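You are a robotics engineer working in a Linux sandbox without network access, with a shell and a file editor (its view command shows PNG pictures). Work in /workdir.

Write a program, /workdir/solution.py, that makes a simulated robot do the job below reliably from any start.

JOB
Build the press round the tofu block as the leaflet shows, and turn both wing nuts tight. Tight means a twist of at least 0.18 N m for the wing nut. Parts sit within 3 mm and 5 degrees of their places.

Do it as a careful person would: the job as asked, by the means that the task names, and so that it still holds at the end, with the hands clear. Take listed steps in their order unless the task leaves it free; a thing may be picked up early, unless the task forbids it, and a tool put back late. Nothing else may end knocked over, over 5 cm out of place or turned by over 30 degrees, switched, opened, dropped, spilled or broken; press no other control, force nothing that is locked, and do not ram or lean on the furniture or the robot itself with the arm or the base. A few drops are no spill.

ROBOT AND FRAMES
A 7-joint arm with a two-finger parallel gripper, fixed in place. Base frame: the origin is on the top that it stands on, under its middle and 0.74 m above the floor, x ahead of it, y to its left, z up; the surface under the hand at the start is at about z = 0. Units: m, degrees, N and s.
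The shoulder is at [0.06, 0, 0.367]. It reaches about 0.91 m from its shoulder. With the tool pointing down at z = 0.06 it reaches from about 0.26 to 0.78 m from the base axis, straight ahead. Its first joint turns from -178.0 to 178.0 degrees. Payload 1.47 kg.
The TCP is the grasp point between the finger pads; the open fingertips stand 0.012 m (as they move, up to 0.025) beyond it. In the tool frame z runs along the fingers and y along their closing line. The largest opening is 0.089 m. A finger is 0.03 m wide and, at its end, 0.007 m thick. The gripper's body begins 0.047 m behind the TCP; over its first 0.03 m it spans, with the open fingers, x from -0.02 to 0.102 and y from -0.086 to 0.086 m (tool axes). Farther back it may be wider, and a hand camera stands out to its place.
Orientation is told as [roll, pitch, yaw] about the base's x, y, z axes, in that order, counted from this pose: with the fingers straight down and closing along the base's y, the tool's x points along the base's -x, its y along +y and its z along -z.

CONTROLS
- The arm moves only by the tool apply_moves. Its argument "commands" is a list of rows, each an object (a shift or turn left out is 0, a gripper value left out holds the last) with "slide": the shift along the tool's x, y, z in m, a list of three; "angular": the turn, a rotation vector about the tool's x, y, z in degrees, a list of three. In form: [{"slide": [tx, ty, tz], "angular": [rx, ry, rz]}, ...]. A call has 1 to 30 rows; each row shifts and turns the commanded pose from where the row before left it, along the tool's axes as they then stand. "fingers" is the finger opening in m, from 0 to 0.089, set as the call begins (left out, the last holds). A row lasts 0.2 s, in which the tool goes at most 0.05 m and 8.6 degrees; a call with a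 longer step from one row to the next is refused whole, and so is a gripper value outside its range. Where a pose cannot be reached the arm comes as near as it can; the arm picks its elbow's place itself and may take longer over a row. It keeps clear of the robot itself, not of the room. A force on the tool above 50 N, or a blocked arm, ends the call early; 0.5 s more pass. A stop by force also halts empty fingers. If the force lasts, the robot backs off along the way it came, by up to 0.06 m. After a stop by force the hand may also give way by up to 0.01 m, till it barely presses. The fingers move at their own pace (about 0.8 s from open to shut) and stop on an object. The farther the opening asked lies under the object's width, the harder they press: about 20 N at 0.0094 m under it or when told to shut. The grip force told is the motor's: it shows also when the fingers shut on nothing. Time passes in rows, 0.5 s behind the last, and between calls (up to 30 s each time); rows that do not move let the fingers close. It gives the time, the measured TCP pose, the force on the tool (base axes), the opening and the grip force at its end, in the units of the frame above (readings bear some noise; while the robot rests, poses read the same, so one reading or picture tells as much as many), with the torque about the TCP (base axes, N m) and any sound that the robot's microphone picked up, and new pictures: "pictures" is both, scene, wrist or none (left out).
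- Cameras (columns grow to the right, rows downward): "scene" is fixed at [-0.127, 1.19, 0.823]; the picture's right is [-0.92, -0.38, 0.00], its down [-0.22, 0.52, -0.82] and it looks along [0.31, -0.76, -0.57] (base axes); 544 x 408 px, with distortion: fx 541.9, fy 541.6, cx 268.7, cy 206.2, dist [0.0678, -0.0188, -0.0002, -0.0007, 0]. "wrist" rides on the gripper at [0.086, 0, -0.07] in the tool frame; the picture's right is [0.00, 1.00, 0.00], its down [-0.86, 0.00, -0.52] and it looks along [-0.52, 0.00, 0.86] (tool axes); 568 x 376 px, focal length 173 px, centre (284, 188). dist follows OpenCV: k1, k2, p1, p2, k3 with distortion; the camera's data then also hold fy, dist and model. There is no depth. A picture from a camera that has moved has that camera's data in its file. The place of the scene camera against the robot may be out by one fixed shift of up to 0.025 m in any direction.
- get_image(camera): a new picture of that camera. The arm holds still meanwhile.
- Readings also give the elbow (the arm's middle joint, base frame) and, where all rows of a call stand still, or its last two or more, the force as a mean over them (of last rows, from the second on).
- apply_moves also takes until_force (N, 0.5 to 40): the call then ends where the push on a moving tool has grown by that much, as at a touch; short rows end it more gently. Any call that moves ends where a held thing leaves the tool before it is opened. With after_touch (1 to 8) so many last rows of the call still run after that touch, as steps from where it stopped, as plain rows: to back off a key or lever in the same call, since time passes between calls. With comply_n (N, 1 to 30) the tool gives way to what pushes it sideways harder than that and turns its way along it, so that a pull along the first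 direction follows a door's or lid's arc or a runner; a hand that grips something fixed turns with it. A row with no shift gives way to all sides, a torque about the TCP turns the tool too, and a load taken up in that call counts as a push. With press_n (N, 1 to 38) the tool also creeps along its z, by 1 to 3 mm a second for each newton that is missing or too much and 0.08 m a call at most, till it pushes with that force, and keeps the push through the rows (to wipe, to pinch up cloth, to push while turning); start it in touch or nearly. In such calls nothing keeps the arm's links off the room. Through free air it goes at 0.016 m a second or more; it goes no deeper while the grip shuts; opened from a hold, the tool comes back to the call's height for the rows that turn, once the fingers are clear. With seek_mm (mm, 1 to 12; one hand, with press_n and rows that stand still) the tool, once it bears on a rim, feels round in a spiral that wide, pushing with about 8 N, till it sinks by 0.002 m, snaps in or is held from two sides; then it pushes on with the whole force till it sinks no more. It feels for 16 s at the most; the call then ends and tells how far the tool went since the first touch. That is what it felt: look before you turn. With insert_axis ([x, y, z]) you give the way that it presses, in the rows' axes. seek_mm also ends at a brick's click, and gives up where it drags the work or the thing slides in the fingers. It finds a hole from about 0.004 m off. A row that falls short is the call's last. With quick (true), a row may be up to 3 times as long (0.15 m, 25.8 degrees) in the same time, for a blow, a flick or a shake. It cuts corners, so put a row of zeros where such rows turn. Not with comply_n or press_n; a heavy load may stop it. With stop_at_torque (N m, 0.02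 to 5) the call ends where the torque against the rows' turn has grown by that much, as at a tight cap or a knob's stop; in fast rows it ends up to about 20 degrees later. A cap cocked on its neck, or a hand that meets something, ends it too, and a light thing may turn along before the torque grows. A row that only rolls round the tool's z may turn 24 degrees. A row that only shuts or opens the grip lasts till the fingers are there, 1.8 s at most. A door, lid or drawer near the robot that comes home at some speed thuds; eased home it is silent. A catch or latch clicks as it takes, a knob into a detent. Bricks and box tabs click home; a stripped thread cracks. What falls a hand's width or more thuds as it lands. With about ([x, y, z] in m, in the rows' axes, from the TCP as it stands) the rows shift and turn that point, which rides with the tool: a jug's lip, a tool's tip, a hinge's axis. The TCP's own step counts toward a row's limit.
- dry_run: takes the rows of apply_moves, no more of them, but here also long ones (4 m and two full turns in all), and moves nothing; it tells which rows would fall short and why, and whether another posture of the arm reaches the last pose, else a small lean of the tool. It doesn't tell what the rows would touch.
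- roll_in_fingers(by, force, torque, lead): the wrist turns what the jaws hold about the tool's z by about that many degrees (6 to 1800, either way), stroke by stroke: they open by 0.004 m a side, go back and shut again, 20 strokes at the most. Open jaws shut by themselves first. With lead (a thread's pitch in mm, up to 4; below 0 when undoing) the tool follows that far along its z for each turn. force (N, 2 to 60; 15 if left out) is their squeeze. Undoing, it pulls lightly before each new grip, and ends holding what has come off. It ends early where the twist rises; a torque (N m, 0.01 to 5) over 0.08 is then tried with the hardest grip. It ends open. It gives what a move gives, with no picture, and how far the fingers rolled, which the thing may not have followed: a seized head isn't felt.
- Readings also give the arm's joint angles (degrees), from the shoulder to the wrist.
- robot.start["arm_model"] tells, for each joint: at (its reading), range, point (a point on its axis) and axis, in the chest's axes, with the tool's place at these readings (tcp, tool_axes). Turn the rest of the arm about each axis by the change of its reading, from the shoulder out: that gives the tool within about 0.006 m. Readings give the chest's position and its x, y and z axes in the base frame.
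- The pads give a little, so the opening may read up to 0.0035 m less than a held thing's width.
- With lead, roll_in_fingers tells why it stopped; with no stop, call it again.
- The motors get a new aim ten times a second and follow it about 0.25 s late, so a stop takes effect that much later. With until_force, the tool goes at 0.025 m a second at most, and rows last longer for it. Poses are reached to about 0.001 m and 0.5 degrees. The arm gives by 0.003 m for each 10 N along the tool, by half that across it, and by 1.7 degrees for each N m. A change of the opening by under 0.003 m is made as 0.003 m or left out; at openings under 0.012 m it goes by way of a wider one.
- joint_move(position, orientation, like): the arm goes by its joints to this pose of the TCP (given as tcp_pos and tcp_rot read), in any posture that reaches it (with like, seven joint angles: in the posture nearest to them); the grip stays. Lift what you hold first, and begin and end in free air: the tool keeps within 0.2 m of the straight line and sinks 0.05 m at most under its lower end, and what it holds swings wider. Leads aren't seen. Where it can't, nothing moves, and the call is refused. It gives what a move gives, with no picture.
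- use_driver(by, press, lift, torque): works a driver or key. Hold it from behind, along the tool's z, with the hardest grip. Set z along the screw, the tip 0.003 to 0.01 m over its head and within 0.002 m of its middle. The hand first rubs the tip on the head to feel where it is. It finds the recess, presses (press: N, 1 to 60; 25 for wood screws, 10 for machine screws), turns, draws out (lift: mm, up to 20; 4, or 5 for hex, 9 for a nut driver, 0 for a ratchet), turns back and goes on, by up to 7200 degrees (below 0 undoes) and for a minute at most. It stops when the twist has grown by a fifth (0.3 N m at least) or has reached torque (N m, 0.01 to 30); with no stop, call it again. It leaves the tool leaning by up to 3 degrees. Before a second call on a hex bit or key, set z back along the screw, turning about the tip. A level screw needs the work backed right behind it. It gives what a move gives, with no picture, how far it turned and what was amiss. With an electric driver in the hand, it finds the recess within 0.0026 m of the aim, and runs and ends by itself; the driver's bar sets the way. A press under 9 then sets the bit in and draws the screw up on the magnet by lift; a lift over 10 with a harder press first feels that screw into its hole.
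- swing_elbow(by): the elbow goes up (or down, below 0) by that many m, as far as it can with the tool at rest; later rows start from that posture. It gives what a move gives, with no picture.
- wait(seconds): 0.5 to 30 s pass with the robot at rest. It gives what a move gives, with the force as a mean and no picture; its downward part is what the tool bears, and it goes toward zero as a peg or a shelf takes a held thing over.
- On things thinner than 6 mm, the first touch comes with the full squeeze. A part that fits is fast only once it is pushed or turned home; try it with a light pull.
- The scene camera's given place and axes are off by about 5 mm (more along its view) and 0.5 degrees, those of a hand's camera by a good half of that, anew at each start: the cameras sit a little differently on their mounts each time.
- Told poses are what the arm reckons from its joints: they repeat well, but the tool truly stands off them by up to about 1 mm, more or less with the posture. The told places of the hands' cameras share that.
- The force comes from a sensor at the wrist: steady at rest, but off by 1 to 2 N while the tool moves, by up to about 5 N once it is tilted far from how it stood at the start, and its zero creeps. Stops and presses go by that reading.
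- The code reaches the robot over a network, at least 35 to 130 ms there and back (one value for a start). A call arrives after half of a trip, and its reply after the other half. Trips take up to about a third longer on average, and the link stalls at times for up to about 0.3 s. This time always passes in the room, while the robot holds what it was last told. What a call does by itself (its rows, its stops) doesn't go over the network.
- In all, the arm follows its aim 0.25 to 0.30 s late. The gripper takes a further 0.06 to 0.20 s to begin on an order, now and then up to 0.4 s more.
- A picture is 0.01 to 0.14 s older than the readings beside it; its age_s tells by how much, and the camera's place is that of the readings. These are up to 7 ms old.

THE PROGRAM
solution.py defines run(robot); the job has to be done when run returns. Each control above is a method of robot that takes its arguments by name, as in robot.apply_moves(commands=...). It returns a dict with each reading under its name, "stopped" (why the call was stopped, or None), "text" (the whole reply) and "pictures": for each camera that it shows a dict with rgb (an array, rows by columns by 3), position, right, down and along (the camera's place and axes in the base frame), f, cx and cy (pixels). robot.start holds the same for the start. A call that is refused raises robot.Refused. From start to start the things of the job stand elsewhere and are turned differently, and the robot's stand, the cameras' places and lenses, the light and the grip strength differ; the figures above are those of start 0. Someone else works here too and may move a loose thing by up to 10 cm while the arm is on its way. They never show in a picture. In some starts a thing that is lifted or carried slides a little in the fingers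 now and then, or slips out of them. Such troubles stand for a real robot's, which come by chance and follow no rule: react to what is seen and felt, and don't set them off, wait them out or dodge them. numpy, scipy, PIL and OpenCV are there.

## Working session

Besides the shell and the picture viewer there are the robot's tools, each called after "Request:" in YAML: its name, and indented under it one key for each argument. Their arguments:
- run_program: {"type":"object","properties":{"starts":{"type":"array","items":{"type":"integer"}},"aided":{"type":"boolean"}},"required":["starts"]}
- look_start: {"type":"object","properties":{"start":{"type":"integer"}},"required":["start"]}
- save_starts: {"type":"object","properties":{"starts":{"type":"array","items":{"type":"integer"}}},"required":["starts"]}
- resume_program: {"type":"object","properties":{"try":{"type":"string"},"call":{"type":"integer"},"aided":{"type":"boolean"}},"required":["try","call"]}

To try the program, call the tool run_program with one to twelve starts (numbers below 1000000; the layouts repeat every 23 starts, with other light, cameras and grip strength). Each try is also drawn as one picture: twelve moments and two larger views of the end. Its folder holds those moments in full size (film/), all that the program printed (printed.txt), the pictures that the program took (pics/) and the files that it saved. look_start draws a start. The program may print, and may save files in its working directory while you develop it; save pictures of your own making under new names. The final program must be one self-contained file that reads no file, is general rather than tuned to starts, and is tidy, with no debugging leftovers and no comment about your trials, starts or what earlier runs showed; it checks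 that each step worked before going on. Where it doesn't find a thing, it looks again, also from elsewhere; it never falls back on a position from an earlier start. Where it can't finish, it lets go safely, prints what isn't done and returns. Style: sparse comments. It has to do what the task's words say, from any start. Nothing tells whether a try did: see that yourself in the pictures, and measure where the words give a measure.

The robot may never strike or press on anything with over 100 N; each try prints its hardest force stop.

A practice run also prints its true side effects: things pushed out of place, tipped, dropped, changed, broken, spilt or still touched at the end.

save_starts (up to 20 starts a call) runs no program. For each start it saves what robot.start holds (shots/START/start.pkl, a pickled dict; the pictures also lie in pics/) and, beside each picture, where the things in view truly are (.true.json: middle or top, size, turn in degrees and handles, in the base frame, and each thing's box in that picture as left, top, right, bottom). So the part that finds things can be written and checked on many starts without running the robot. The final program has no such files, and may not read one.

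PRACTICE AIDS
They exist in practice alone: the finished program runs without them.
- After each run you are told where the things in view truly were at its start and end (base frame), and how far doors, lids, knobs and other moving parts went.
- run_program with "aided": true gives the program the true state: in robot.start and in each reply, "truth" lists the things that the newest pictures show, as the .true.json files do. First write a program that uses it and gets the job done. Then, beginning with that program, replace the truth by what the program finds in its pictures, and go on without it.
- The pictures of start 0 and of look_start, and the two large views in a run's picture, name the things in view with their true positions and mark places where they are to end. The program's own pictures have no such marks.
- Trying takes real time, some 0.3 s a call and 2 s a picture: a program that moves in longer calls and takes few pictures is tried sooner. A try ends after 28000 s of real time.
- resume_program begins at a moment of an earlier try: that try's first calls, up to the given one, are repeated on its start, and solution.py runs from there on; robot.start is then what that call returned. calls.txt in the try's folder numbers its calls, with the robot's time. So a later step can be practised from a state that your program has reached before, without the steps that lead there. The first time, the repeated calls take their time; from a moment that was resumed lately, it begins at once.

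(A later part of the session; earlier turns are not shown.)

```bash
cd /workdir; wc -l src/*.py; cat src/a_geom.py src/b_parts.py
```

```text
  158 src/a_geom.py
  152 src/b_parts.py
  220 src/c_fit.py
  117 src/c_gind.py
  207 src/d_arm.py
  191 src/e_bench.py
  328 src/f_plan.py
  191 src/g_eyes.py
  372 src/h_build.py
 1936 total
"""Builds the tofu press in the leaflet's order and tightens both wing nuts."""
import contextlib
import functools
import itertools

import cv2
import numpy as np
from scipy.spatial import ConvexHull
from scipy.spatial.distance import cdist
from scipy.spatial.transform import Rotation

MM = 0.001
X, Y, Z = np.eye(3)


# ---------------------------------------------------------------- geometry

def first(pair):
    return pair[0]


def second(pair):
    return pair[1]


def unit(v):
    return v / np.maximum(np.linalg.norm(v, axis=-1, keepdims=True), 1e-12)


def wrap(degrees):
    return (degrees + 180) % 360 - 180


def heading(v):
    return np.degrees(np.arctan2(v[1], v[0]))


def turn(axis, degrees):
    return cv2.Rodrigues(unit(np.asarray(axis, float)) * np.radians(degrees))[0]


def angle_between(a, b):
    return np.degrees(np.arccos(np.clip(unit(a) @ unit(b), -1, 1)))


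def swing(a, b):
    """The shortest rotation that takes direction a to direction b."""
    return turn(np.cross(a, b) + 1e-9 * np.cross(a, [1, 2, 3]), angle_between(a, b))


class Pose:
    def __init__(self, p=(0, 0, 0), R=np.eye(3)):
        self.p, self.R = np.array(p, float), np.array(R, float)

    def __matmul__(self, other):
        return Pose(self.p + self.R @ other.p, self.R @ other.R)

    def __call__(self, points):
        return np.asarray(points) @ self.R.T + self.p

    def inv(self):
        return Pose(-self.R.T @ self.p, self.R.T)

    def shifted(self, by):
        return Pose(self.p + by, self.R)

    def at_height(self, z):
        return Pose([self.p[0], self.p[1], z], self.R)

    def turned(self, R, about):
        return Pose(about + R @ (self.p - about), R @ self.R)

    def distance(self, other):
        return np.linalg.norm(self.p - other.p)

    def angle(self, other):
        return np.degrees(np.arccos(np.clip((np.sum(self.R * other.R) - 1) / 2, -1, 1)))

    x = property(lambda self: self.R[:, 0])
    y = property(lambda self: self.R[:, 1])
    z = property(lambda self: self.R[:, 2])
    tilt = property(lambda self: angle_between(self.z, Z))


def box(x, y, z):
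    """Corners of a box. Each extent, in mm, is a (low, high) pair or a half width."""
    return np.array(list(itertools.product(*[(-e, e) if np.isscalar(e) else e for e in (x, y, z)]))) * MM


def circle(x, radius, z, corners=32):
    a = np.linspace(0, 2 * np.pi, corners + 1)
    return np.stack([x + radius * np.cos(a), radius * np.sin(a), z + 0 * a], 1) * MM


def cylinder(x, radius, low, high):
    return np.vstack([circle(x, radius, low)[1:], circle(x, radius, high)[1:]])


def rectangle(x, y, z):
    return box(x, y, (z,))[[0, 1, 3, 2, 0]]


def along(a, b, spacing):
    """Cuts a line into equal stretches. Returns their middles and the vector of one."""
    n = max(1, round(np.linalg.norm(b - a) / spacing))
    return a + (b - a) * ((np.arange(n) + 0.5) / n)[:, None], (b - a) / n


STEP, BRIGHT_LINE, DARK_LINE = 0, 1, -1


class Solid:
    """A union of convex pieces, with points along its edges and along the lines drawn on it."""

    def __init__(self, pieces, lines=(), spacing=2.5 * MM):
        hulls = [ConvexHull(piece) for piece in pieces]
        self.pieces = pieces
        self.corners = np.vstack(pieces)
        self.low, self.high = self.corners.min(0), self.corners.max(0)
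        self.planes = [np.unique(hull.equations.round(6) + 0.0, axis=0) for hull in hulls]
        rows = [row for hull in hulls for row in self._edge_rows(hull, spacing)]
        for line, kind in lines:
            for a, b in zip(line, line[1:]):
                points, stretch = along(a, b, spacing)
                rows += [(p, stretch, Z, Z, False, kind) for p in points]
        self.points, self.stretches, self.left, self.right, self.smooth, self.kind = map(np.array, zip(*rows))

    def _edge_rows(self, hull, spacing):
        for i, neighbours in enumerate(hull.neighbors):
            for k, j in enumerate(neighbours):
                left, right = hull.equations[i, :3], hull.equations[j, :3]
                if j < i or left @ right > 0.9999:
                    continue
                a, b = hull.points[np.delete(hull.simplices[i], k)]
                (points, stretch), smooth = along(a, b, spacing), left @ right > 0.9
                beyond = [left + right] if smooth else [left - 0.1 * right, right - 0.1 * left]
                free = np.all([self.distance(points + 0.2 * MM * unit(v)) > 0 for v in beyond], axis=0)
                yield from ((p, stretch, left, right, smooth, STEP) for p in points[free])

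    def distance(self, points):
        """A lower bound of each point's distance from the solid; negative inside."""
        return np.min([(points @ e[:, :3].T + e[:, 3]).max(1) for e in self.planes], axis=0)

    def hides(self, points, eye):
        hidden = np.zeros(len(points), bool)
        for e in self.planes:
            near, far = points @ e[:, :3].T + e[:, 3] + 0.03 * MM, e[:, :3] @ eye + e[:, 3]
            t = near / np.where(near == far, 1e-12, near - far)
            enter = np.where(near > 0, np.where(far > 0, 2, t), 0).max(1)
            leave = np.where((near <= 0) & (far > 0), t, 1).min(1)
            hidden |= enter < leave
        return hidden

    def edges_seen_from(self, eye):
        sight = eye - self.points
        left, right = (sight * self.left).sum(1) > 0, (sight * self.right).sum(1) > 0
        index = np.flatnonzero(~self.smooth | (left != right))
        return index[~self.hides(self.points[index], eye)]


# ---------------------------------------------------------------- the kit (mm)
# The base's origin lies on the table under its middle; the other parts' origins are their middles.

BASE_TOP, GROOVE_Y, NOTCH_X, STUD_X, STUD_TOP = 28, 36, 52, 98, 140
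SIGNS = (-1, 1)


def span(sign, a, b):
    return sign * a, sign * b


def wing(sign):
    outline = [(7, 2), (18, 9), (21, 21.5), (13.5, 22), (7, 11.5)]
    return np.array([(sign * x, y, z - 11) for x, z in outline for y in (-1.5, 1.5)]) * MM


def bores(places, radius, heights):
    return [(circle(x, radius, z, 14), STEP) for x in places for z in heights]


BASE_PRINT = ([(rectangle(43.9, 28, BASE_TOP), BRIGHT_LINE)]
              + [(box((x,), 19, (BASE_TOP,)), DARK_LINE) for x in 13.3 * np.arange(-2.5, 3)])
UPRIGHT, ON_SIDE, UPSIDE_DOWN = np.eye(3), turn(X, 90), turn(X, 180)
TUMBLES = [(turn(Y, pitch) @ turn(X, roll), 360) for pitch in (0, -22, 22, -50, 50, -90, 90)
           for roll in np.linspace(0, 180, 1 + round(6 * np.cos(np.radians(pitch))))]


class Kind(Solid):
    """A solid with its colour (log red/green, log green/blue, log green), that colour's spread,
    and the ways it can rest: each an orientation and the turn after which it looks the same."""

    def __init__(self, name, pieces, colour, spread, rests, lines=(), spacing=2.5):
        super().__init__(pieces, lines, spacing * MM)
        self.name, self.colour, self.spread, self.rests = name, colour, spread, rests
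        self.radius = np.linalg.norm(self.corners, axis=1).max()

    def surface(self):
        return np.vstack([skin(piece, min(self.radius / 15, 2.5 * MM)) for piece in self.pieces])

    def twins(self):
        """The turns about its own axis after which it looks the same."""
        return [turn(Z, yaw) for yaw in range(0, 360, self.rests[0][1])]

    def likeness(self, colours):
        return np.exp(-(((colours - self.colour) / self.spread) ** 2).sum(-1) / 2)

    def resting(self, pose, level):
        return pose.shifted(Z * (level - pose(self.corners)[:, 2].min()))

    def levelled(self, pose):
        """The nearest pose in which it rests on level ground."""
        up = max((pose.R @ twin @ rest[2] for rest, _ in self.rests for twin in self.twins), key=lambda up: up[2])
        return pose.turned(swing(up, Z), pose.p)


BASE = Kind("base", [box(120, 80, (0, BASE_TOP))] + [cylinder(s * STUD_X, 7, BASE_TOP, 104) for s in SIGNS]
            + [cylinder(s * STUD_X, 3.7, 104, STUD_TOP - 0.3) for s in SIGNS],
            (0.15, 0.11, 4.55), (0.08, 0.07, 0.3), [(UPRIGHT, 180)],
            BASE_PRINT + [(rectangle(75.5, span(s, 30.5, 41.5), BASE_TOP), STEP) for s in SIGNS], 4)
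TOFU = Kind("tofu", [box(43.6, 27.6, 17.7)], (0.04, 0.13, 5.5), (0.08, 0.09, 0.4), [(UPRIGHT, 180), (ON_SIDE, 180)])
LONG_SIDE = Kind("long side", [box(75, 5, (-31, 4)), box(46.5, 5, (4, 31))]
                 + [box(span(s, 57.5, 75), 5, (4, 31)) for s in SIGNS],
                 (0.26, 0.39, 4.9), (0.09, 0.1, 0.55), [(UPRIGHT, 180), (ON_SIDE, 360)])
SHORT_SIDE = Kind("short side", [box(55, 5, (0, 27)), box(30.5, 5, (-27, 0))]
                  + [box(span(s, 41.5, 55), 5, (-27, 0)) for s in SIGNS],
                  (0.46, 0.27, 4.55), (0.1, 0.11, 0.55), [(UPRIGHT, 180), (ON_SIDE, 360)])
LID = Kind("lid", [box(46, 30, (-20, -8)), box(27.3, 12.7, (-8, 19.7))],
           (0.26, 0.37, 4.9), (0.09, 0.1, 0.55), [(UPRIGHT, 180)])
BAR = Kind("bar", [box(118, 15, 8)], (0.2, 0.15, 4.45), (0.09, 0.08, 0.3), [(UPRIGHT, 180), (ON_SIDE, 180)],
           bores((-STUD_X, STUD_X), 4.6, (-8, 8)), 3)
COLLAR = Kind("collar", [cylinder(0, 12, -6, 6)], (0.0, 0.01, 4.3), (0.07, 0.07, 0.35),
              [(UPRIGHT, 1), (ON_SIDE, 180)], bores((0,), 4.3, (-6, 6)))
NUT = Kind("wing nut", [cylinder(0, 9, -11, 2)] + [wing(s) for s in SIGNS], (0.02, 0.04, 5.2), (0.07, 0.07, 0.55),
           [(UPRIGHT, 180)] + [(ON_SIDE @ turn(Z, roll), 360) for roll in (-21, 0, 21)] + [(turn(X, 127), 360)],
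           bores((0,), 4, (-11, 2)), 1.8)
RACK, BOARD = (Kind("board", [box(159.5, 159.5, (0, 10))], colour, (0.08, 0.08, 0.6), [(UPRIGHT, 90)], spacing=8)
               for colour in [(-0.16, 0.2, 4.95), (-0.22, 0.03, 4.85)])
REVERSIBLE = TOFU, BAR, COLLAR
RACK_SLOTS = list(zip([LONG_SIDE, LONG_SIDE, SHORT_SIDE, SHORT_SIDE], [(20, y, 10) for y in (-115, -40, 35, 110)]))
HOLDERS = Solid([box(kind.high[0] / MM + 5, 10, (0, 12)) + np.array(at) * MM for kind, at in RACK_SLOTS], spacing=0.1)
LEAFLET = Kind("leaflet", [np.vstack([box(210, 97, (0,)), box(210, (85, 97), (265,))])],
               (0.04, 0.06, 5.55), (0.1, 0.1, 0.25), [(UPRIGHT, 360)], spacing=10)
ROBOT_STAND = Solid([box(141, (-134, 219), (75, 100)), box((-23, 143), 36, (100, 430)), box((-5, 125), 80, (100, 430)),
                     box((-135, -75), (140, 200), (100, 900))], spacing=0.1)


def right_way_up(kind, pose):
    return pose @ Pose(R=UPSIDE_DOWN) if kind in REVERSIBLE and pose.z[2] < 0 else pose


def nearest_twin(kind, pose, like):
    return min((pose @ Pose(R=twin) for twin in kind.twins), key=like.angle)


def seat(x, y, z, yaw=0):
    return Pose(np.array([x, y, z]) * MM, turn(Z, yaw))


# The parts' places on the base, in the leaflet's order.
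SEATS = {TOFU: [seat(0, 0, 46)],
         LONG_SIDE: [seat(0, s * GROOVE_Y, 51) for s in SIGNS],
         SHORT_SIDE: [seat(s * NOTCH_X, 0, 55, 90) for s in SIGNS],
         LID: [seat(0, 0, 84)],
         BAR: [seat(0, 0, 112)],
         COLLAR: [seat(s * STUD_X, 0, 126) for s in SIGNS],
         NUT: [seat(s * STUD_X, 0, 143) for s in SIGNS]}


# ---------------------------------------------------------------- the hand (mm, tool frame)

def fingertip(opening):
    """How far the fingers reach beyond the TCP, in m."""
    return np.sqrt(0.055 ** 2 - (opening / 2 - 0.009) ** 2) - 0.030


def finger_pieces(opening):
    y, z = opening / 2 / MM, fingertip(opening) / MM
    knuckle = np.arctan2(z + 30, y - 9) - np.radians(29)
    outlines = [(15, [(y, z), (y + 7, z), (y + 7, z - 44), (y, z - 44)]),
                (10, [(y + 7, z - 10), (y + 13, z - 14), (y + 18, z - 46), (y + 4, z - 46)]),
                (15, [(y + 4, z - 42), (y + 11, z - 39), (y + 18, z - 44), (27, -80), (13, -72)]),
                (10, [(y + 15, z - 41), (y + 32, z - 57), (y + 26, z - 68), (y + 4, z - 53)]),
                (9, [(y + 30, z - 55), (35 + 57 * np.cos(knuckle), -91 + 57 * np.sin(knuckle)), (40, -98),
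                     (y + 20, z - 65)])]
    return [np.array([(x, sign * a, b) for a, b in outline for x in (-half, half)]) * MM
            for half, outline in outlines for sign in SIGNS]


def skin(piece, spacing):
    """Points all over a convex piece."""
    points = []
    for corners in piece[ConvexHull(piece).simplices]:
        n = int(np.ptp(corners, axis=0).max() / spacing * 1.5) + 1
        points += [np.array([i, j, n - i - j]) @ corners / n for i in range(n + 1) for j in range(n + 1 - i)]
    points = np.array(points)
    return np.vstack([piece, points[np.unique((points / spacing).round(), axis=0, return_index=True)[1]]])


HOUSING = np.vstack([skin(np.vstack([box(29, 30, (-47,)), box(33, 53, (-72,)), box(41, 55, (-160,))]), 10 * MM),
                     skin(box((-63, -36), 20, (-128, -82)), 10 * MM),
                     skin(box((72, 112), 17, (-108, -63)), 8 * MM),
                     skin(box((35, 100), 15, (-135, -92)), 12 * MM),
                     skin(cylinder(0, 52, -340, -160)[::4], 25 * MM)])


@functools.cache
def finger_skin(opening_mm):
    return np.vstack([skin(piece, 5 * MM) for piece in finger_pieces(opening_mm * MM)])
```

```bash
cd /workdir; cat src/e_bench.py src/g_eyes.py
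```

```text
# ---------------------------------------------------------------- what lies where

SURE = 0.3


class Thing:
    def __init__(self, kind, pose):
        self.kind, self.pose = kind, pose

    def __iter__(self):
        return iter((self.kind, self.pose))

    top = property(lambda self: self.pose(self.kind.corners)[:, 2].max())


def clearance(points, things):
    return min(kind.distance(pose.inv()(points)).min() for kind, pose in things)


class Bench:
    def __init__(self, base):
        self.base = Thing(BASE, base)
        self.boards, self.fixtures, self.loose, self.seated = [], [Thing(ROBOT_STAND, Pose())], [], []
        self.phantoms = []  # things that seemed to be there, but weren't from close by

    def things(self, but=None):
        return [t for t in [self.base] + self.fixtures + self.loose + self.seated if t is not but]

    def floor(self, points, margin=0.0):
        """The height of the table, board or base plate under the points. margin widens the latter two."""
        level = np.zeros(np.shape(points)[:-1])
        for kind, pose in self.boards + [self.base]:
            size = kind.pieces[0].max(0)
            within = np.all(np.abs(pose.inv()(points))[..., :2] < size[:2] + margin, axis=-1)
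            level = np.where(within, size[2], level)
        return level

    def riders(self):
        return [(kind, self.base.pose.inv() @ pose) for kind, pose in self.seated]

    def fit_press(self, starts, views, hidden_by=()):
        """Follows the press by all its parts, then by the base's own edges. Returns how sure that is."""
        pose, score = best_fit(BASE, starts, views, hidden_by, FLAT, (5, 3, 2, 2), riders=self.riders())
        if score > SURE:
            self.move_base(pose.at_height(0))
            self.move_base(fit(*self.base, views, [*self.seated, *hidden_by], FLAT, (3, 2, 2))[0])
        return score

    def move_base(self, pose):
        for thing, (_, offset) in zip(self.seated, self.riders()):
            thing.pose = pose @ offset
        self.base.pose = pose

    def find_surroundings(self, views):
        def best(kind, found):
            return max((fit(kind, pose, views_of(pose.p, views, 4, 0.15), slack=FLAT, reaches=(12, 9, 6, 4, 3, 2))
                        for _, pose in itertools.islice(apart(found, 0.03, 5), 25)),
                       key=lambda result: result[1], default=(None, 0))

        middle = self.base.pose.p
        for kind in RACK, BOARD:
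            pose, score = best(kind, sightings(kind, kind.rests, views, middle, 0.5))
            self.boards += [Thing(kind, pose)] * int(score > SURE)
        facing = [(middle + turn(Z, yaw) @ (0.3 * Y), [(turn(Z, yaw), 1)]) for yaw in range(0, 360, 6)]
        pose, score = best(LEAFLET, [s for spot, rests in facing
                                     for s in sightings(LEAFLET, rests, views_of(spot, views, 4, 0.15), spot, 0.1)])
        self.fixtures += [Thing(LEAFLET, pose)] * int(score > SURE)

    def read_rack(self, rack, views):
        """Finds which way round the rack lies, and the sides that stand in its holders."""
        ways = []
        for pose in (rack @ Pose(R=turn(Z, yaw)) for yaw in range(0, 360, 90)):
            holders = Thing(HOLDERS, pose)
            sides = [Thing(kind, kind.resting(pose @ seat(*at), at[2] * MM)) for kind, at in RACK_SLOTS]
            fits = [self.settle(*side, views_of(side.pose.p, views), [holders] + [s for s in sides if s is not side])
                    for side in sides]
            seen = [Thing(side.kind, place) for side, (score, place) in zip(sides, fits) if score > SURE]
            ways.append((sum(score for score, _ in fits), holders, seen))
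        _, holders, seen = max(ways, key=lambda way: way[0])
        self.fixtures.append(holders)
        self.loose += seen

    def settle(self, kind, pose, views, others):
        """Fits a loose thing to the pictures, lying flat or propped up. Returns how sure that is, and the pose."""
        def nearest_other(pose):
            return clearance(pose(kind.surface[::5]), others)

        def height(pose):
            points = pose(kind.surface)
            return (points[:, 2] - self.floor(points, -3 * MM)).min()

        if not views:
            return 0.0, pose
        levels = sorted(set(self.floor(pose(kind.corners * 1.15))) | {float(self.floor(pose.p))},
                        key=lambda level: level != self.floor(pose.p))
        slack = TIPPED if kind is NUT and pose.tilt > 45 else FLAT
        pose = right_way_up(kind, pose)
        flat = kind.levelled(pose)
        found, score = best_fit(kind, [kind.resting(flat, level) for level in levels], views, others, slack)
        if len(levels) > 1 or nearest_other(pose) < 0.01 or pose.angle(flat) > 20:
            propped, better = best_fit(kind, [pose, found], views, others, PROPPED, (6, 6, 4, 3, 2, 2))
            for _ in range(2):
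                if height(propped) < -MM or nearest_other(propped) > 6 * MM:
                    lowered = views[-1].cast(propped.p[None], propped.p[2] - height(propped))[0]
                    propped, better = fit(kind, Pose(lowered, propped.R), views, others, TIPPED, (3, 2, 2))
            if better > score + 0.05 and -3 * MM < min(height(propped), max(nearest_other(propped), 0)) < 6 * MM:
                found, score, slack = propped, better, TIPPED
        for axis in (unit(np.cross(Z, found.x)), found.x)[:1 + (kind is not BAR)] if kind.radius > 0.05 else ():
            starts = [found.shifted(step * MM * axis) for step in (0, -7, 7)]
            found, score = best_fit(kind, starts, views, others, slack, (4, 3, 2, 2))
        if kind is BAR:
            found, contrast = by_bores(found, views, others)
            found, score = fit(kind, found, views, others, slack, (3, 2, 2))
        else:
            contrast = colour_contrast(kind, found, views, lookalikes(kind, others))
        return score * np.sqrt(np.clip(contrast / 0.45, 0, 1)), right_way_up(kind, found)

    def candidates(self, kind, rests, views, spots, radius, but=None, tries=8):
        """Scored poses for things of a kind near the spots, best first."""
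        others = self.things(but)

        def vacant(pose):
            return all(other.distance(place.inv()(pose.p[None]))[0] > 2 * MM for other, place in others)

        def credit(pose):
            return 0.7 ** sum(other is kind and place.distance(pose) < 0.015 for other, place in self.phantoms)

        found = [sighting for spot in spots for sighting in
                 sightings(kind, rests, views_of(spot, views), spot, radius, lookalikes(kind, others))]
        likely = itertools.islice((pose for _, pose in apart(found, kind.radius / 2, 25) if vacant(pose)), tries)
        fitted = [self.settle(kind, pose, views_of(pose.p, views), others) for pose in likely]
        credible = [(score * credit(pose), pose) for score, pose in fitted if score > SURE and vacant(pose)]
        return list(apart(credible, 0.8 * kind.radius))

    def free_seats(self, kind):
        taken = [self.base.pose.inv() @ thing.pose for thing in self.seated if thing.kind is kind]
        return [seat for seat in SEATS[kind] if all(seat.distance(other) > 0.02 for other in taken)]

    def parts_left(self):
        return [kind for kind in SEATS for _ in self.free_seats(kind)]

    def seats_under(self, thing):
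        """The free seat in which a part sits, if any. A nut may be anywhere on its thread."""
        kind, pose = thing.kind, self.base.pose.inv() @ thing.pose
        distance, angle = (2.4 * MM, 2) if kind is TOFU else (2.8 * MM, 4)
        if kind is NUT:
            pose = Pose(pose.p - Z * np.clip(pose.p[2] - SEATS[NUT][0].p[2], 0, 8 * MM), swing(Z, pose.z))
        return [seat for seat in self.free_seats(kind)
                if seat.distance(pose) < distance and seat.angle(nearest_twin(kind, pose, seat)) < angle]

    def fit_in_seat(self, kind, seat, views, thing=None):
        """How sure it is that a part sits in or near a seat, and its pose."""
        others, starts = self.things(thing), [self.base.pose @ seat]
        if kind is NUT:
            starts = [starts[0] @ Pose(lift * MM * Z, turn(Z, yaw)) for lift in (0, 3, 7) for yaw in range(0, 180, 20)]
        if thing:
            starts += [kind.levelled(thing.pose).at_height(seat.p[2])] + [thing.pose] * (kind is not TOFU)
        pose, score = best_fit(kind, starts, views, others, FLAT if kind is TOFU else SEATED, (5, 3, 2, 2))
        contrast = colour_contrast(kind, pose, views, lookalikes(kind, others))
        return score * np.sqrt(np.clip(contrast / 0.25, 0, 1)), pose

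    def missing(self, kind):
        return len(SEATS[kind]) - sum(thing.kind is kind for thing in self.loose + self.seated)

    def on_floor(self, points):
        return np.column_stack([points[:, :2], self.floor(points)])

    def search(self, views, spots, sure):
        for kind in filter(self.missing, SEATS):
            found = self.candidates(kind, kind.rests, views, self.on_floor(spots), 0.06, tries=14 * self.missing(kind))
            self.loose += [Thing(kind, pose) for score, pose in found[:self.missing(kind)] if score > sure]

    def rummage(self, kind, views, spot, radius, but=None):
        """Scored poses for things of a kind that may lie any way up near a spot, or on top of the press."""
        spots = self.on_floor(level_grid(spot, 0, radius * 0.6, int(radius > 0.06)).reshape(-1, 3))
        found = self.candidates(kind, kind.rests, views, spots, min(radius, 0.06), but, 14)
        levels = [0.005]
        if self.base.pose.distance(Pose(spot * [1, 1, 0])) < radius + 0.12:
            levels += [BASE_TOP * MM, *{round(thing.top / 0.02) * 0.02 for thing in self.seated}]
        for level in levels:
            found += self.candidates(kind, TUMBLES, views, [np.append(spot[:2], level)], radius, but, 14)
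        return list(apart(found, 0.8 * kind.radius))

    def take_stock(self, views):
        """Looks for the parts that aren't accounted for: on the boards first, then farther round them."""
        grid = level_grid(self.base.pose.p, 0, 0.12, 7).reshape(-1, 3)
        distance = np.min([np.linalg.norm(grid - pose.p, axis=1) for _, pose in self.boards + [self.base]], axis=0)
        self.search(views, grid[distance < 0.22], 0.5)
        self.search(views, grid[distance < 0.4], 0.4)


# ---------------------------------------------------------------- getting about and looking

LOW, HIGH = 0.1, 0.185  # travelling heights: over the loose parts, and over the studs too
SELF_MARGIN = 0.05  # how far the robot keeps the hand from its stand when it moves by the joints


class Scout:
    """Moves the hand through free air, and keeps the model of the bench up to date from its camera."""

    def __init__(self, robot):
        self.robot, self.arm, self.mount, self.bench = robot, Arm(robot), Pose(), None

    def room(self):
        return Room(self.bench or Bench(Pose(-X)))

    def look(self):
        picture = self.robot.get_image(camera="wrist")["pictures"]["wrist"]
        u, _, v = np.linalg.svd(np.stack([picture[axis] for axis in ("right", "down", "along")], 1))
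        return View(picture, Pose(picture["position"], u @ v) @ self.mount, self.arm.pose, self.arm.opening)

    def hand(self):
        return np.vstack([finger_skin(round(self.arm.opening / MM)), HOUSING])[::3]

    def outline(self):
        """Points all over the hand and its load, in the tool's frame."""
        return self.hand()

    def aloft(self, tool, level=HIGH):
        above = overhead(tool, level - (self.outline() @ tool.R[2]).min())
        return above.shifted(outward(above.p) * max(0, SELF_MARGIN - ROBOT_STAND.distance(above(self.hand())).min()))

    def rise(self, level=HIGH):
        arm = self.arm
        for sidestep in 0, 0, 4 * MM:
            top = self.aloft(arm.aim, level)
            if arm.aim.p[2] > top.p[2] - 5 * MM:
                return
            start = arm.aim.shifted(sidestep * outward(top.p))
            clear = start.at_height(max(start.p[2], top.p[2] - (level - LOW)))
            if arm.follow(steps(start, clear, 0.02) + steps(clear, self.aloft(start, level), 0.02)):
                return
        raise Failed(f"the hand can't be lifted ({arm.stopped})")

    def risk(self, route):
        """How near a way by the joints takes the hand to things, or how far astray; 0 where it is safe."""
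        room, outline = self.room(), self.outline()
        tools = [tool_at(q) for a, b in zip(route, route[1:])
                 for q in np.linspace(a, b, int(np.abs(b - a).max() / 2) + 6)]
        ends, gaps = (tools[0], tools[-1]), [room.gap(tool(outline)) for tool in tools]
        tight = min(gaps[0], gaps[-1]) - min(gaps)
        wide = max(min(tool.p[2] - 0.33, reach_of(tool.p) - 0.5) for tool in tools)
        low = min(tool.p[2] for tool in ends) - 0.015 - min(tool.p[2] for tool in tools)
        tipped = max(tool.z[2] for tool in tools) - max(tool.z[2] for tool in ends) - 0.4
        return 10 * tight + max(wide, 0) + max(low, 0) + max(tipped, 0)

    def travel(self, goal, *then, inertia=0.3, level=HIGH):
        """Goes to a pose over the top of everything, in a posture that also suits the poses that come next."""
        arm, above = self.arm, self.aloft(goal, level)
        self.rise(level)
        stations = [above, goal, *then]
        path = [above] + [tool for a, b in zip(stations, stations[1:]) for tool in steps(a, b, 0.06, 50)]
        joints = posture_for(path, arm.joints, inertia)
        safe = not self.risk([arm.joints, joints])
        if level < HIGH and not (safe and self.room().gap(above(self.outline())) > 8 * MM):
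            return self.travel(goal, *then, inertia=inertia)
        detours = (sorted(joint_routes(arm.joints, joints), key=self.risk)[rank][1:] for rank in range(3))
        if not (safe and arm.swing_to(joints) or any(all(map(arm.swing_to, detour)) for detour in detours)):
            raise Failed("the arm finds no way there")
        if goal.distance(above) > MM:
            arm.move(goal, 0.025)

    def look_at(self, spot, side, height=0.25):
        """A view from above a spot, with the camera turned by about side degrees from outward."""
        room, azimuth = self.room(), np.clip(heading(spot - SHOULDER), -125, 90)
        options = []
        for radius, yaw in itertools.product(np.arange(0.22, 0.67, 0.04), side + np.arange(-60, 61, 30)):
            camera = around_shoulder(azimuth, radius, height)
            tool = pointing_down(camera - turn(Z, azimuth + yaw) @ X * 0.05, azimuth + yaw)
            astray = abs(radius - reach_of(spot)) * 20 + abs(yaw - side) / 90
            options.append((room.cost(tool, WIDE_OPEN) + astray, tool))
        self.travel(min(options, key=first)[1])
        return self.look()

    def sweep(self, side):
        """Views of the whole table, from an arc round the robot."""
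        self.rise()
        self.arm.grip(WIDE_OPEN)
        azimuths, views = range(90, -121, -35), []
        for azimuth in azimuths if heading(self.arm.aim.p - SHOULDER) > -15 else azimuths[::-1]:
            self.travel(pointing_down(around_shoulder(azimuth, 0.36, 0.32), azimuth + side) @ Pose(R=turn(Y, 12)))
            views.append(self.look())
        return views

    def study_base(self, guess, from_afar):
        """Looks at the base from several sides, which also tells how the camera sits on its mount."""
        azimuth, views = heading(guess.p - SHOULDER), []
        across = azimuth + (heading(guess.y) - azimuth + 90) % 180 - 90
        for side in sorted([azimuth - 100, azimuth + 100], key=lambda s: -abs(s - across)) + [across]:
            self.travel(pointing_down(guess.p + 0.19 * Z, side))
            views.append(self.look())
        base, mount, score = calibrate(*rough_calibration(views), from_afar + views)
        if score > 0.5:
            self.arm.move(self.arm.aim.at_height(0.19).shifted(base.p - guess.p), fingers=0.04)
            self.arm.move(self.arm.aim.at_height(0.11), 0.02)
            base, self.mount, _ = calibrate(base, mount, from_afar + views + [self.look()])
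            self.bench = Bench(base)

    def survey(self):
        views = []
        for side in 70, -70:
            views += self.sweep(side)
            for _, guess in itertools.islice(apart([s for view in views for s in base_sightings(view)], 0.05), 2):
                self.study_base(guess, views_of(guess.p, views, 3, 0.1))
                if self.bench:
                    for view in views:
                        view.camera = view.camera @ self.mount
                    return self.survey_boards(views)
        raise Failed("the base of the press wasn't found")

    def survey_boards(self, views):
        self.bench.find_surroundings(views)
        self.rise()
        self.arm.grip(WIDE_OPEN)
        for kind, pose in self.bench.boards:
            aside = 0.07 * unit(np.cross(Z, pose.p - SHOULDER))
            views += [self.look_at(pose.p + sign * aside, sign * 70) for sign in SIGNS]
            if kind is RACK:
                self.bench.read_rack(pose, views)
        self.bench.take_stock(views)

    def track_base(self, view, hidden_by=()):
        starts = [self.bench.base.pose @ Pose(8 * MM * way) for way in (0 * X, X, -X, Y, -Y)]
        return self.bench.fit_press(starts, [view], hidden_by)

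    def search_base(self):
        bench, base = self.bench, self.bench.base.pose
        for sides in (-80, 80), (-30, 30, 120):
            views = [self.look_at(base.p, side, 0.28) for side in sides]
            guesses = itertools.islice(apart(press_sightings(base, bench.riders(), views), 5 * MM, 2), 5)
            if bench.fit_press([base, *map(second, guesses)], views) > SURE:
                return
        raise Failed("the base isn't where it was")

    def recognise(self, thing, views):
        """Brings a loose part's pose up to date."""
        kind, bench, others = thing.kind, self.bench, self.bench.things(thing)
        found = [bench.settle(kind, thing.pose, views, others)]
        if kind is NUT:
            found += bench.candidates(kind, kind.rests, views, bench.on_floor(thing.pose.p[None]), 0.02, thing)
        if max(found, key=first)[0] < 0.5:
            found += bench.rummage(kind, views, thing.pose.p, 0.02, thing)
        score, pose = max(found, key=first)
        if score < SURE or fit(kind, pose, views[-1:], others, reaches=(2, 2))[1] < 0.8 * SURE:
            bench.phantoms.append(Thing(*thing))
            raise Lost(f"the {kind.name} isn't where it was")
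        thing.pose = nearest_twin(kind, pose, thing.pose)
        return score

    def look_round(self, spot):
        """Checks the loose parts near a spot, and looks there for those that are missing."""
        bench, views = self.bench, [self.look_at(spot, side) for side in (-80, 80)]
        for thing in [thing for thing in bench.loose if np.linalg.norm((thing.pose.p - spot)[:2]) < 0.15]:
            score, pose = bench.settle(*thing, views, bench.things(thing))
            if score > 0.4:
                thing.pose = pose
            else:
                bench.loose.remove(thing)
        for kind in filter(bench.missing, SEATS):
            found = bench.rummage(kind, views, spot, 0.16)
            if kind is bench.parts_left()[0]:
                seated = [bench.fit_in_seat(kind, seat, views) for seat in bench.free_seats(kind)]
                found = list(apart(found + [(score + 0.1, pose) for score, pose in seated if score > 0.45], 0.02))
            bench.loose += [Thing(kind, pose) for score, pose in found[:bench.missing(kind)] if score > 0.4]

    def find(self, kind):
        """The loose parts of a kind. Those that are missing are searched for all over the table."""
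        bench = self.bench
        for _, place in [bench.base] + bench.boards:
            if bench.missing(kind):
                self.look_round(place.p)
        for side in -70, 70, 0:
            if bench.missing(kind):
                bench.take_stock(self.sweep(side) + [self.look_at(pose.p, side) for _, pose in bench.boards])
            if any(thing.kind is kind for thing in bench.loose):
                return [thing for thing in bench.loose if thing.kind is kind]
        if bench.phantoms:
            bench.phantoms.clear()
            return self.find(kind)
        raise Failed(f"the {kind.name} wasn't found")
```

```bash
cd /workdir; cat src/h_build.py
```

```text
# ---------------------------------------------------------------- building

ENTRY = {TOFU: 8, LONG_SIDE: 8, SHORT_SIDE: 54, LID: 18, BAR: 36, COLLAR: 20, NUT: 8}  # mm over the seat
HOME = {LONG_SIDE: 3.5, SHORT_SIDE: 13}
GRIP_STEP = 3.1 * MM
THREAD_PITCH = 1.25 * MM
THREAD_START, WING_GRIP, CLEAR_OF_WINGS = 149.7 * MM, 4.2 * MM, 54 * MM
TIGHT = 0.3  # N m, with a margin over the 0.18 asked for


class Builder(Scout):
    def __init__(self, robot):
        super().__init__(robot)
        self.held = self.grasp = self.in_hand = None
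        self.target, self.mishaps, self.as_planned = self.arm.pose, [], True

    def room(self):
        return Room(self.bench, self.held) if self.held else super().room()

    def outline(self):
        load = [self.in_hand(self.held.kind.surface[::5])] if self.held else []
        return np.vstack([super().outline(), *load])

    def rise(self, level=HIGH):
        super().rise(level)
        if self.held:
            self.check_grip()

    def planner(self, thing):
        return Planner(self.bench, thing, self.mishaps)

    def approach(self, thing, planner):
        """Brings the fingers over a part, looking at it from two heights. Returns the grasp."""
        arm, views, looks, last = self.arm, [], 0, None

        def bias(tool):
            return last.angle(tool) / 20 + last.distance(tool) / 0.03 if last else 0

        while len(views) < 7:
            if len(views) < 4:
                grasp = planner.first_move(thing.pose, bias)[1]
            if grasp is None:
                raise Lost(f"the {thing.kind.name} can't be gripped where it lies")
            tool = self.target = thing.pose @ grasp.tool
            if looks and (tool.angle(last) > 16 or tool.distance(last) > 0.012):
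                looks = 0
            if looks == 2:
                return grasp
            tips = tool(finger_skin(round(grasp.opening / MM)))[:, 2].min()
            level_with_top, last = tool.shifted(way_out(tool) * (thing.top - tips)), tool
            if looks:
                arm.move(level_with_top.shifted(0.012 * Z), 5 * MM, until_force=6)
            else:
                self.travel(self.aloft(level_with_top), level_with_top, tool)
                arm.move(level_with_top.shifted(0.06 * Z), 0.02, fingers=grasp.opening)
            views, looks = views + [self.look()], looks + 1
            self.recognise(thing, views[-3:])
        raise Lost(f"the {thing.kind.name} can't be made out")

    def reach_for(self, thing, grasp):
        """Lowers the fingers to a part. Where they are to end at the floor, they feel for it."""
        arm, tool = self.arm, thing.pose @ grasp.tool
        height = (arm.aim.p - tool.p) @ way_out(tool)
        arm.move(tool.shifted(way_out(tool) * (height - 6 * MM)), 5 * MM, fingers=grasp.opening)
        tips = tool(finger_skin(round(grasp.width / MM)))
        spare = (tips[:, 2] - self.bench.floor(tips, -2 * MM)).min()
        if spare > 2 * MM:
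            arm.line(tool, 2 * MM, until_force=4)
        elif arm.line(tool.shifted(MM * Z), 2 * MM, until_force=4):
            arm.shift(-7 * MM * Z, 0.7 * MM, until_force=3)
            arm.shift(Z * (fingertip(grasp.width) - fingertip(grasp.opening) + max(spare, 0) - 0.5 * MM))
        if arm.pose.distance(tool) > 3 * MM:
            raise Failed(f"the fingers didn't get down to the {thing.kind.name}")

    def push(self, thing, shove):
        arm, start = self.arm, thing.pose @ shove.tool
        if shove.drag:
            if arm.line(start.shifted(4 * MM * Z), 2 * MM, until_force=3, fingers=0):
                arm.shift(-0.012 * Z, 0.7 * MM, until_force=3)
            arm.shift(shove.stroke, 4 * MM, press_n=4)
            arm.aim = arm.pose
        else:
            self.reach_for(thing, shove)
            arm.shift(shove.stroke, 3 * MM, until_force=5)
            arm.shift(-8 * MM * unit(shove.stroke), 3 * MM, until_force=5)
        thing.pose = thing.pose.shifted(arm.pose.p - start.p)
        self.mishaps.append(start)
        self.recover(thing)

    def take(self, thing, grasp):
        arm, kind = self.arm, thing.kind
        if kind is TOFU:
            self.squeeze_gently(grasp.width)
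        else:
            arm.grip(grasp.width - 0.014)
        if arm.opening > grasp.width + 5 * MM:
            arm.grip(grasp.opening)
            raise Failed(f"the fingers didn't shut on the {kind.name}")
        self.held, self.in_hand = thing, arm.pose.inv() @ thing.pose
        self.grasp, self.as_planned = grasp, kind is TOFU or arm.opening > grasp.width - 5 * MM
        if not arm.shift(0.016 * Z, 4 * MM, until_force=15) and arm.force[2] < -10:
            self.release()
            raise Failed(f"the {kind.name} doesn't come up")
        self.inspect_grip(self.look())

    def squeeze_gently(self, width):
        """Shuts in small steps. The hand rises as the fingertips advance, so that they don't press the block down."""
        arm, openings = self.arm, min(width + 1.8 * MM, WIDE_OPEN - GRIP_STEP) - GRIP_STEP * np.arange(4)
        for opening, lift in zip(openings, [0, *(np.diff(fingertip(openings)) + 0.3 * MM)]):
            arm.follow([arm.aim.shifted(lift * Z)] * 6, fingers=opening)

    def holding(self):
        return bool(self.held) and self.arm.squeeze > 1 and self.arm.opening > 2 * MM

    def check_grip(self):
        if not self.holding():
            raise Lost(f"the {self.held.kind.name} isn't in the fingers")

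    def inspect_grip(self, view):
        """Finds how the held part sits between the pads."""
        thing, tool = self.held, self.arm.pose
        self.check_grip()
        thing.pose = tool @ self.in_hand
        pose, score = fit_in_hand(*thing, view)
        if score > SURE and thing.kind is not TOFU:
            thing.pose, self.in_hand = pose, tool.inv() @ pose
        return score

    def present_grasp(self):
        width, direct = self.arm.opening, self.grasp.direct and self.as_planned
        return Grasp(self.in_hand.inv(), width / MM, (self.grasp.opening - width) / MM, 0, direct)

    def release(self):
        self.held.pose, self.held = self.arm.pose @ self.in_hand, None
        self.arm.grip(self.grasp.opening)

    def withdraw(self):
        self.arm.shift(0.035 * way_out(self.arm.aim), 0.01)

    def let_go(self):
        self.release()
        self.withdraw()

    def put_down(self):
        """Leaves the held part on the bench, so that it can be taken in a better way."""
        arm, thing = self.arm, self.held
        put, rest = self.planner(thing).stop(self.present_grasp(), arm.pose @ self.in_hand)
        tool = self.target = put @ self.in_hand.inv()
        self.travel(tool.shifted(0.04 * Z), tool, level=LOW)
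        self.inspect_grip(self.look())
        if thing.kind not in RIGHTS_ITSELF:
            arm.move((put @ self.in_hand.inv()).shifted(0.025 * Z))
        self.lower()
        self.let_go()
        thing.pose = rest

    def lower(self):
        pose = self.arm.pose @ self.in_hand
        drop = pose(self.held.kind.corners)[:, 2].min() - self.bench.floor(pose.p)
        if self.arm.shift((4 * MM - drop) * Z, 3 * MM, until_force=4):
            self.arm.shift(-9 * MM * Z, 0.7 * MM, until_force=2.5)

    def aim_at(self, seat, height):
        """The tool's pose that holds the part at a height over its seat."""
        return (self.bench.base.pose @ seat).shifted(height * Z) @ self.in_hand.inv()

    def carry(self, seat):
        kind = self.held.kind
        home = self.target = self.aim_at(seat, 0)
        above = self.aloft(self.aim_at(seat, ENTRY[kind] * MM + 0.03), LOW)
        self.travel(above, *(half_turn(home) if kind is NUT else [home]), inertia=1.5 if kind is TOFU else 0.1,
                    level=LOW)

    def come_close(self, seat):
        if self.arm.aim.angle(self.aim_at(seat, 0)) > 25:
            self.travel(self.aloft(self.aim_at(seat, 0)), self.aim_at(seat, 0))
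        self.arm.move(self.aim_at(seat, 0).at_height(self.arm.aim.p[2] - 0.01), 0.02)
        self.arm.move(self.aim_at(seat, (ENTRY[self.held.kind] + 7) * MM), 5 * MM, until_force=5)

    def line_up(self, seat, least=0.58):
        """Brings the held part to just over the place where it meets the press, looking at both on the way."""
        for step in self.carry, self.come_close:
            step(seat)
            view = self.look()
            self.inspect_grip(view)
            if self.track_base(view, [self.held]) < least:
                self.search_base()
                return self.line_up(seat, 0)

    def height_over(self, seat):
        return self.arm.pose.p[2] - self.aim_at(seat, 0).p[2]

    def touch_down(self, seat):
        """Lowers the held part toward its seat till it bears on something."""
        for level, stride in (ENTRY[self.held.kind] - 3, 0.8), (3, 1.5), (-8, 0.8):
            drop = self.height_over(seat) - level * MM
            if drop > 0 and not self.arm.shift(-drop * Z, stride * MM, until_force=3.5):
                break

    def insert(self, seat):
        """Lowers the held part into its seat, feeling round for the way in where it meets a rim."""
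        arm, kind = self.arm, self.held.kind
        arm.move(self.aim_at(seat, max(self.height_over(seat), (ENTRY[kind] + 3) * MM)), 2 * MM)
        for _ in range(5):
            self.touch_down(seat)
            if kind in (TOFU, NUT) or self.height_over(seat) < HOME.get(kind, 8) * MM:
                return
            arm.press_down(6, seek_mm=4)
            if self.height_over(seat) < HOME.get(kind, 8) * MM:
                return
        raise Failed(f"the {kind.name} didn't go in")

    def confirm(self, thing, seat):
        """Checks from the pictures that a part sits in its place."""
        bench, views = self.bench, []
        for side in None, 70, -70:
            views.append(self.look_at(thing.pose.p, side, 0.22) if side else self.look())
            if side:
                self.track_base(views[-1], [thing])
            score, pose = bench.fit_in_seat(thing.kind, seat, views, thing)
            if score > 0.4 and bench.seats_under(Thing(thing.kind, pose)) and pose.p[2] < seat.p[2] + 2.5 * MM:
                thing.pose = pose
                bench.loose.remove(thing)
                bench.seated.append(thing)
                return score
        raise Failed(f"the {thing.kind.name} doesn't sit right")

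    def start_thread(self):
        """Gives the held nut a quarter turn, pulls on it to feel that the thread has taken, and lets it go."""
        arm, nut = self.arm, self.held
        arm.follow(helix(arm.aim, (arm.pose @ self.in_hand).p, 90, 10), press_n=3)
        arm.aim = arm.pose
        if any(arm.shift(3 * MM * Z, 0.3 * MM, until_force=2.5) for _ in ("unload", "pull")) or not self.holding():
            raise Failed("the wing nut didn't take the thread")
        self.release()
        nut.pose = nut.pose.at_height(THREAD_START)

    def screw_down(self, nut, side):
        """Turns a started nut down its stud by the flats of its wings till it is tight.

        Each half turn begins with the camera toward the heading side."""
        arm, done = self.arm, (side - heading(nut.pose.x) + 20) % 180 - 20
        start = pointing_down(nut.pose.p + (WING_GRIP + fingertip(0)) * Z, side - done)
        for _ in range(20):
            arm.follow(helix(arm.aim, start.p, -((heading(start.x) - heading(arm.aim.x) + 170) % 360 - 170), 20, 0))
            arm.move(start, 0.01)
            arm.grip(0)
            if arm.opening < MM:
                raise Lost("the wing nut isn't on its stud")
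            if arm.opening > 8 * MM:
                start = start.shifted(1.5 * MM * Z)
            elif not arm.follow(helix(start, start.p, 180 - done, 4), stop_at_torque=0.08) and self.tighten():
                nut.pose = Pose(nut.pose.p, turn(Z, heading(arm.pose.x)))
                return arm.grip(CLEAR_OF_WINGS)
            else:
                done = (side - heading(arm.aim.x) + 20) % 180 - 20
                start = pointing_down(arm.aim.p, side - done)
            drag = arm.force
            arm.grip(CLEAR_OF_WINGS)
            start = start.shifted((drag - arm.force) * [1, 1, 0] * 0.07 * MM)
        raise Failed("the wing nut doesn't come tight")

    def tighten(self):
        arm = self.arm
        for _ in range(22):
            arm.follow([arm.aim @ Pose(R=turn(Z, 2))])
            twist = arm.torque[2]
            arm.rest(1)
            if min(twist, arm.torque[2]) > TIGHT:
                return True
        return False

    def recover(self, thing):
        """Frees the hand after a mishap, and finds out what has become of the part."""
        if self.holding():
            return self.put_down()
        spots = [thing.pose.p]
        if self.held:
            self.release()
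            spots[:0] = thing.pose.p + 0.04 * unit(spots[0] - thing.pose.p), (spots[0] + thing.pose.p) / 2
        self.rise()
        self.arm.grip(WIDE_OPEN)
        if thing in self.bench.loose:
            self.bench.loose.remove(thing)
        for spot in spots:
            if self.bench.missing(thing.kind):
                self.look_round(spot)

    def awkwardness(self, thing):
        cost, off_base = self.planner(thing).first_move(thing.pose)[0], self.bench.floor(thing.pose.p) < 0.02
        return cost >= LAST_RESORT, off_base, cost + 5 * thing.pose.distance(self.bench.base.pose)

    def finish(self, thing, seat, side):
        if thing.kind is NUT:
            self.screw_down(thing, side)
        self.withdraw()
        self.confirm(thing, seat)

    def attempt(self, thing):
        """Takes a part to its seat, or else to a place where it can be taken in a better way."""
        planner = self.planner(thing)
        if self.bench.seats_under(thing):
            grasp = upright_grasps(thing.kind)[0]
            seat = planner.best_seat(grasp)[1]
            home = self.target = self.bench.base.pose @ seat @ grasp.tool
            self.travel(self.aloft(home), *half_turn(home) * (thing.kind is NUT))
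            self.arm.grip(CLEAR_OF_WINGS)
            return self.finish(thing, seat, heading(home.x))
        grasp = self.approach(thing, planner)
        if isinstance(grasp, Shove):
            return self.push(thing, grasp)
        self.reach_for(thing, grasp)
        self.take(thing, grasp)
        grasp = self.present_grasp()
        cost, seat = planner.best_seat(grasp) if grasp.direct else (np.inf, None)
        if cost == np.inf:
            return self.put_down()
        self.line_up(seat)
        self.insert(seat)
        side = heading(self.arm.aim.x)
        if thing.kind is NUT:
            self.start_thread()
        else:
            self.release()
        self.finish(thing, seat, side)

    def mount_part(self, kind):
        thing = None
        for _ in range(16):
            parts = self.find(kind)
            thing = thing if thing in parts else min(parts, key=self.awkwardness)
            for step in self.attempt, self.recover, self.recover:
                try:
                    step(thing)
                    break
                except Failed as trouble:
                    print(f"Trying again: {trouble}.")
                    self.mishaps += [self.target] * (step == self.attempt)
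            if thing in self.bench.seated:
                return
            if self.held:
                break
        raise Failed(f"the {kind.name} couldn't be fitted")


def helix(tool, axis, angle, step, pitch=THREAD_PITCH):
    """The way of a tool that turns a right-handed nut down an upright axis."""
    angles = np.linspace(0, angle, int(abs(angle) / step) + 2)[1:]
    return [tool.turned(turn(-Z, a), axis).shifted(-pitch * a / 360 * Z) for a in angles]


def half_turn(tool):
    return [tool @ Pose(R=turn(Z, angle)) for angle in (0, 90, 180)]


def run(robot):
    builder = Builder(robot)
    try:
        builder.survey()
        while builder.bench.parts_left():
            builder.mount_part(builder.bench.parts_left()[0])
        print("The press is built and both wing nuts are tight.")
    except Failed as trouble:
        left = builder.bench.parts_left() if builder.bench else SEATS
        print(f"Stopped: {trouble}. Not done: {', '.join(kind.name for kind in left)}.")
        if builder.holding():
            builder.lower()
            builder.let_go()
    with contextlib.suppress(Failed):
        builder.rise()
```

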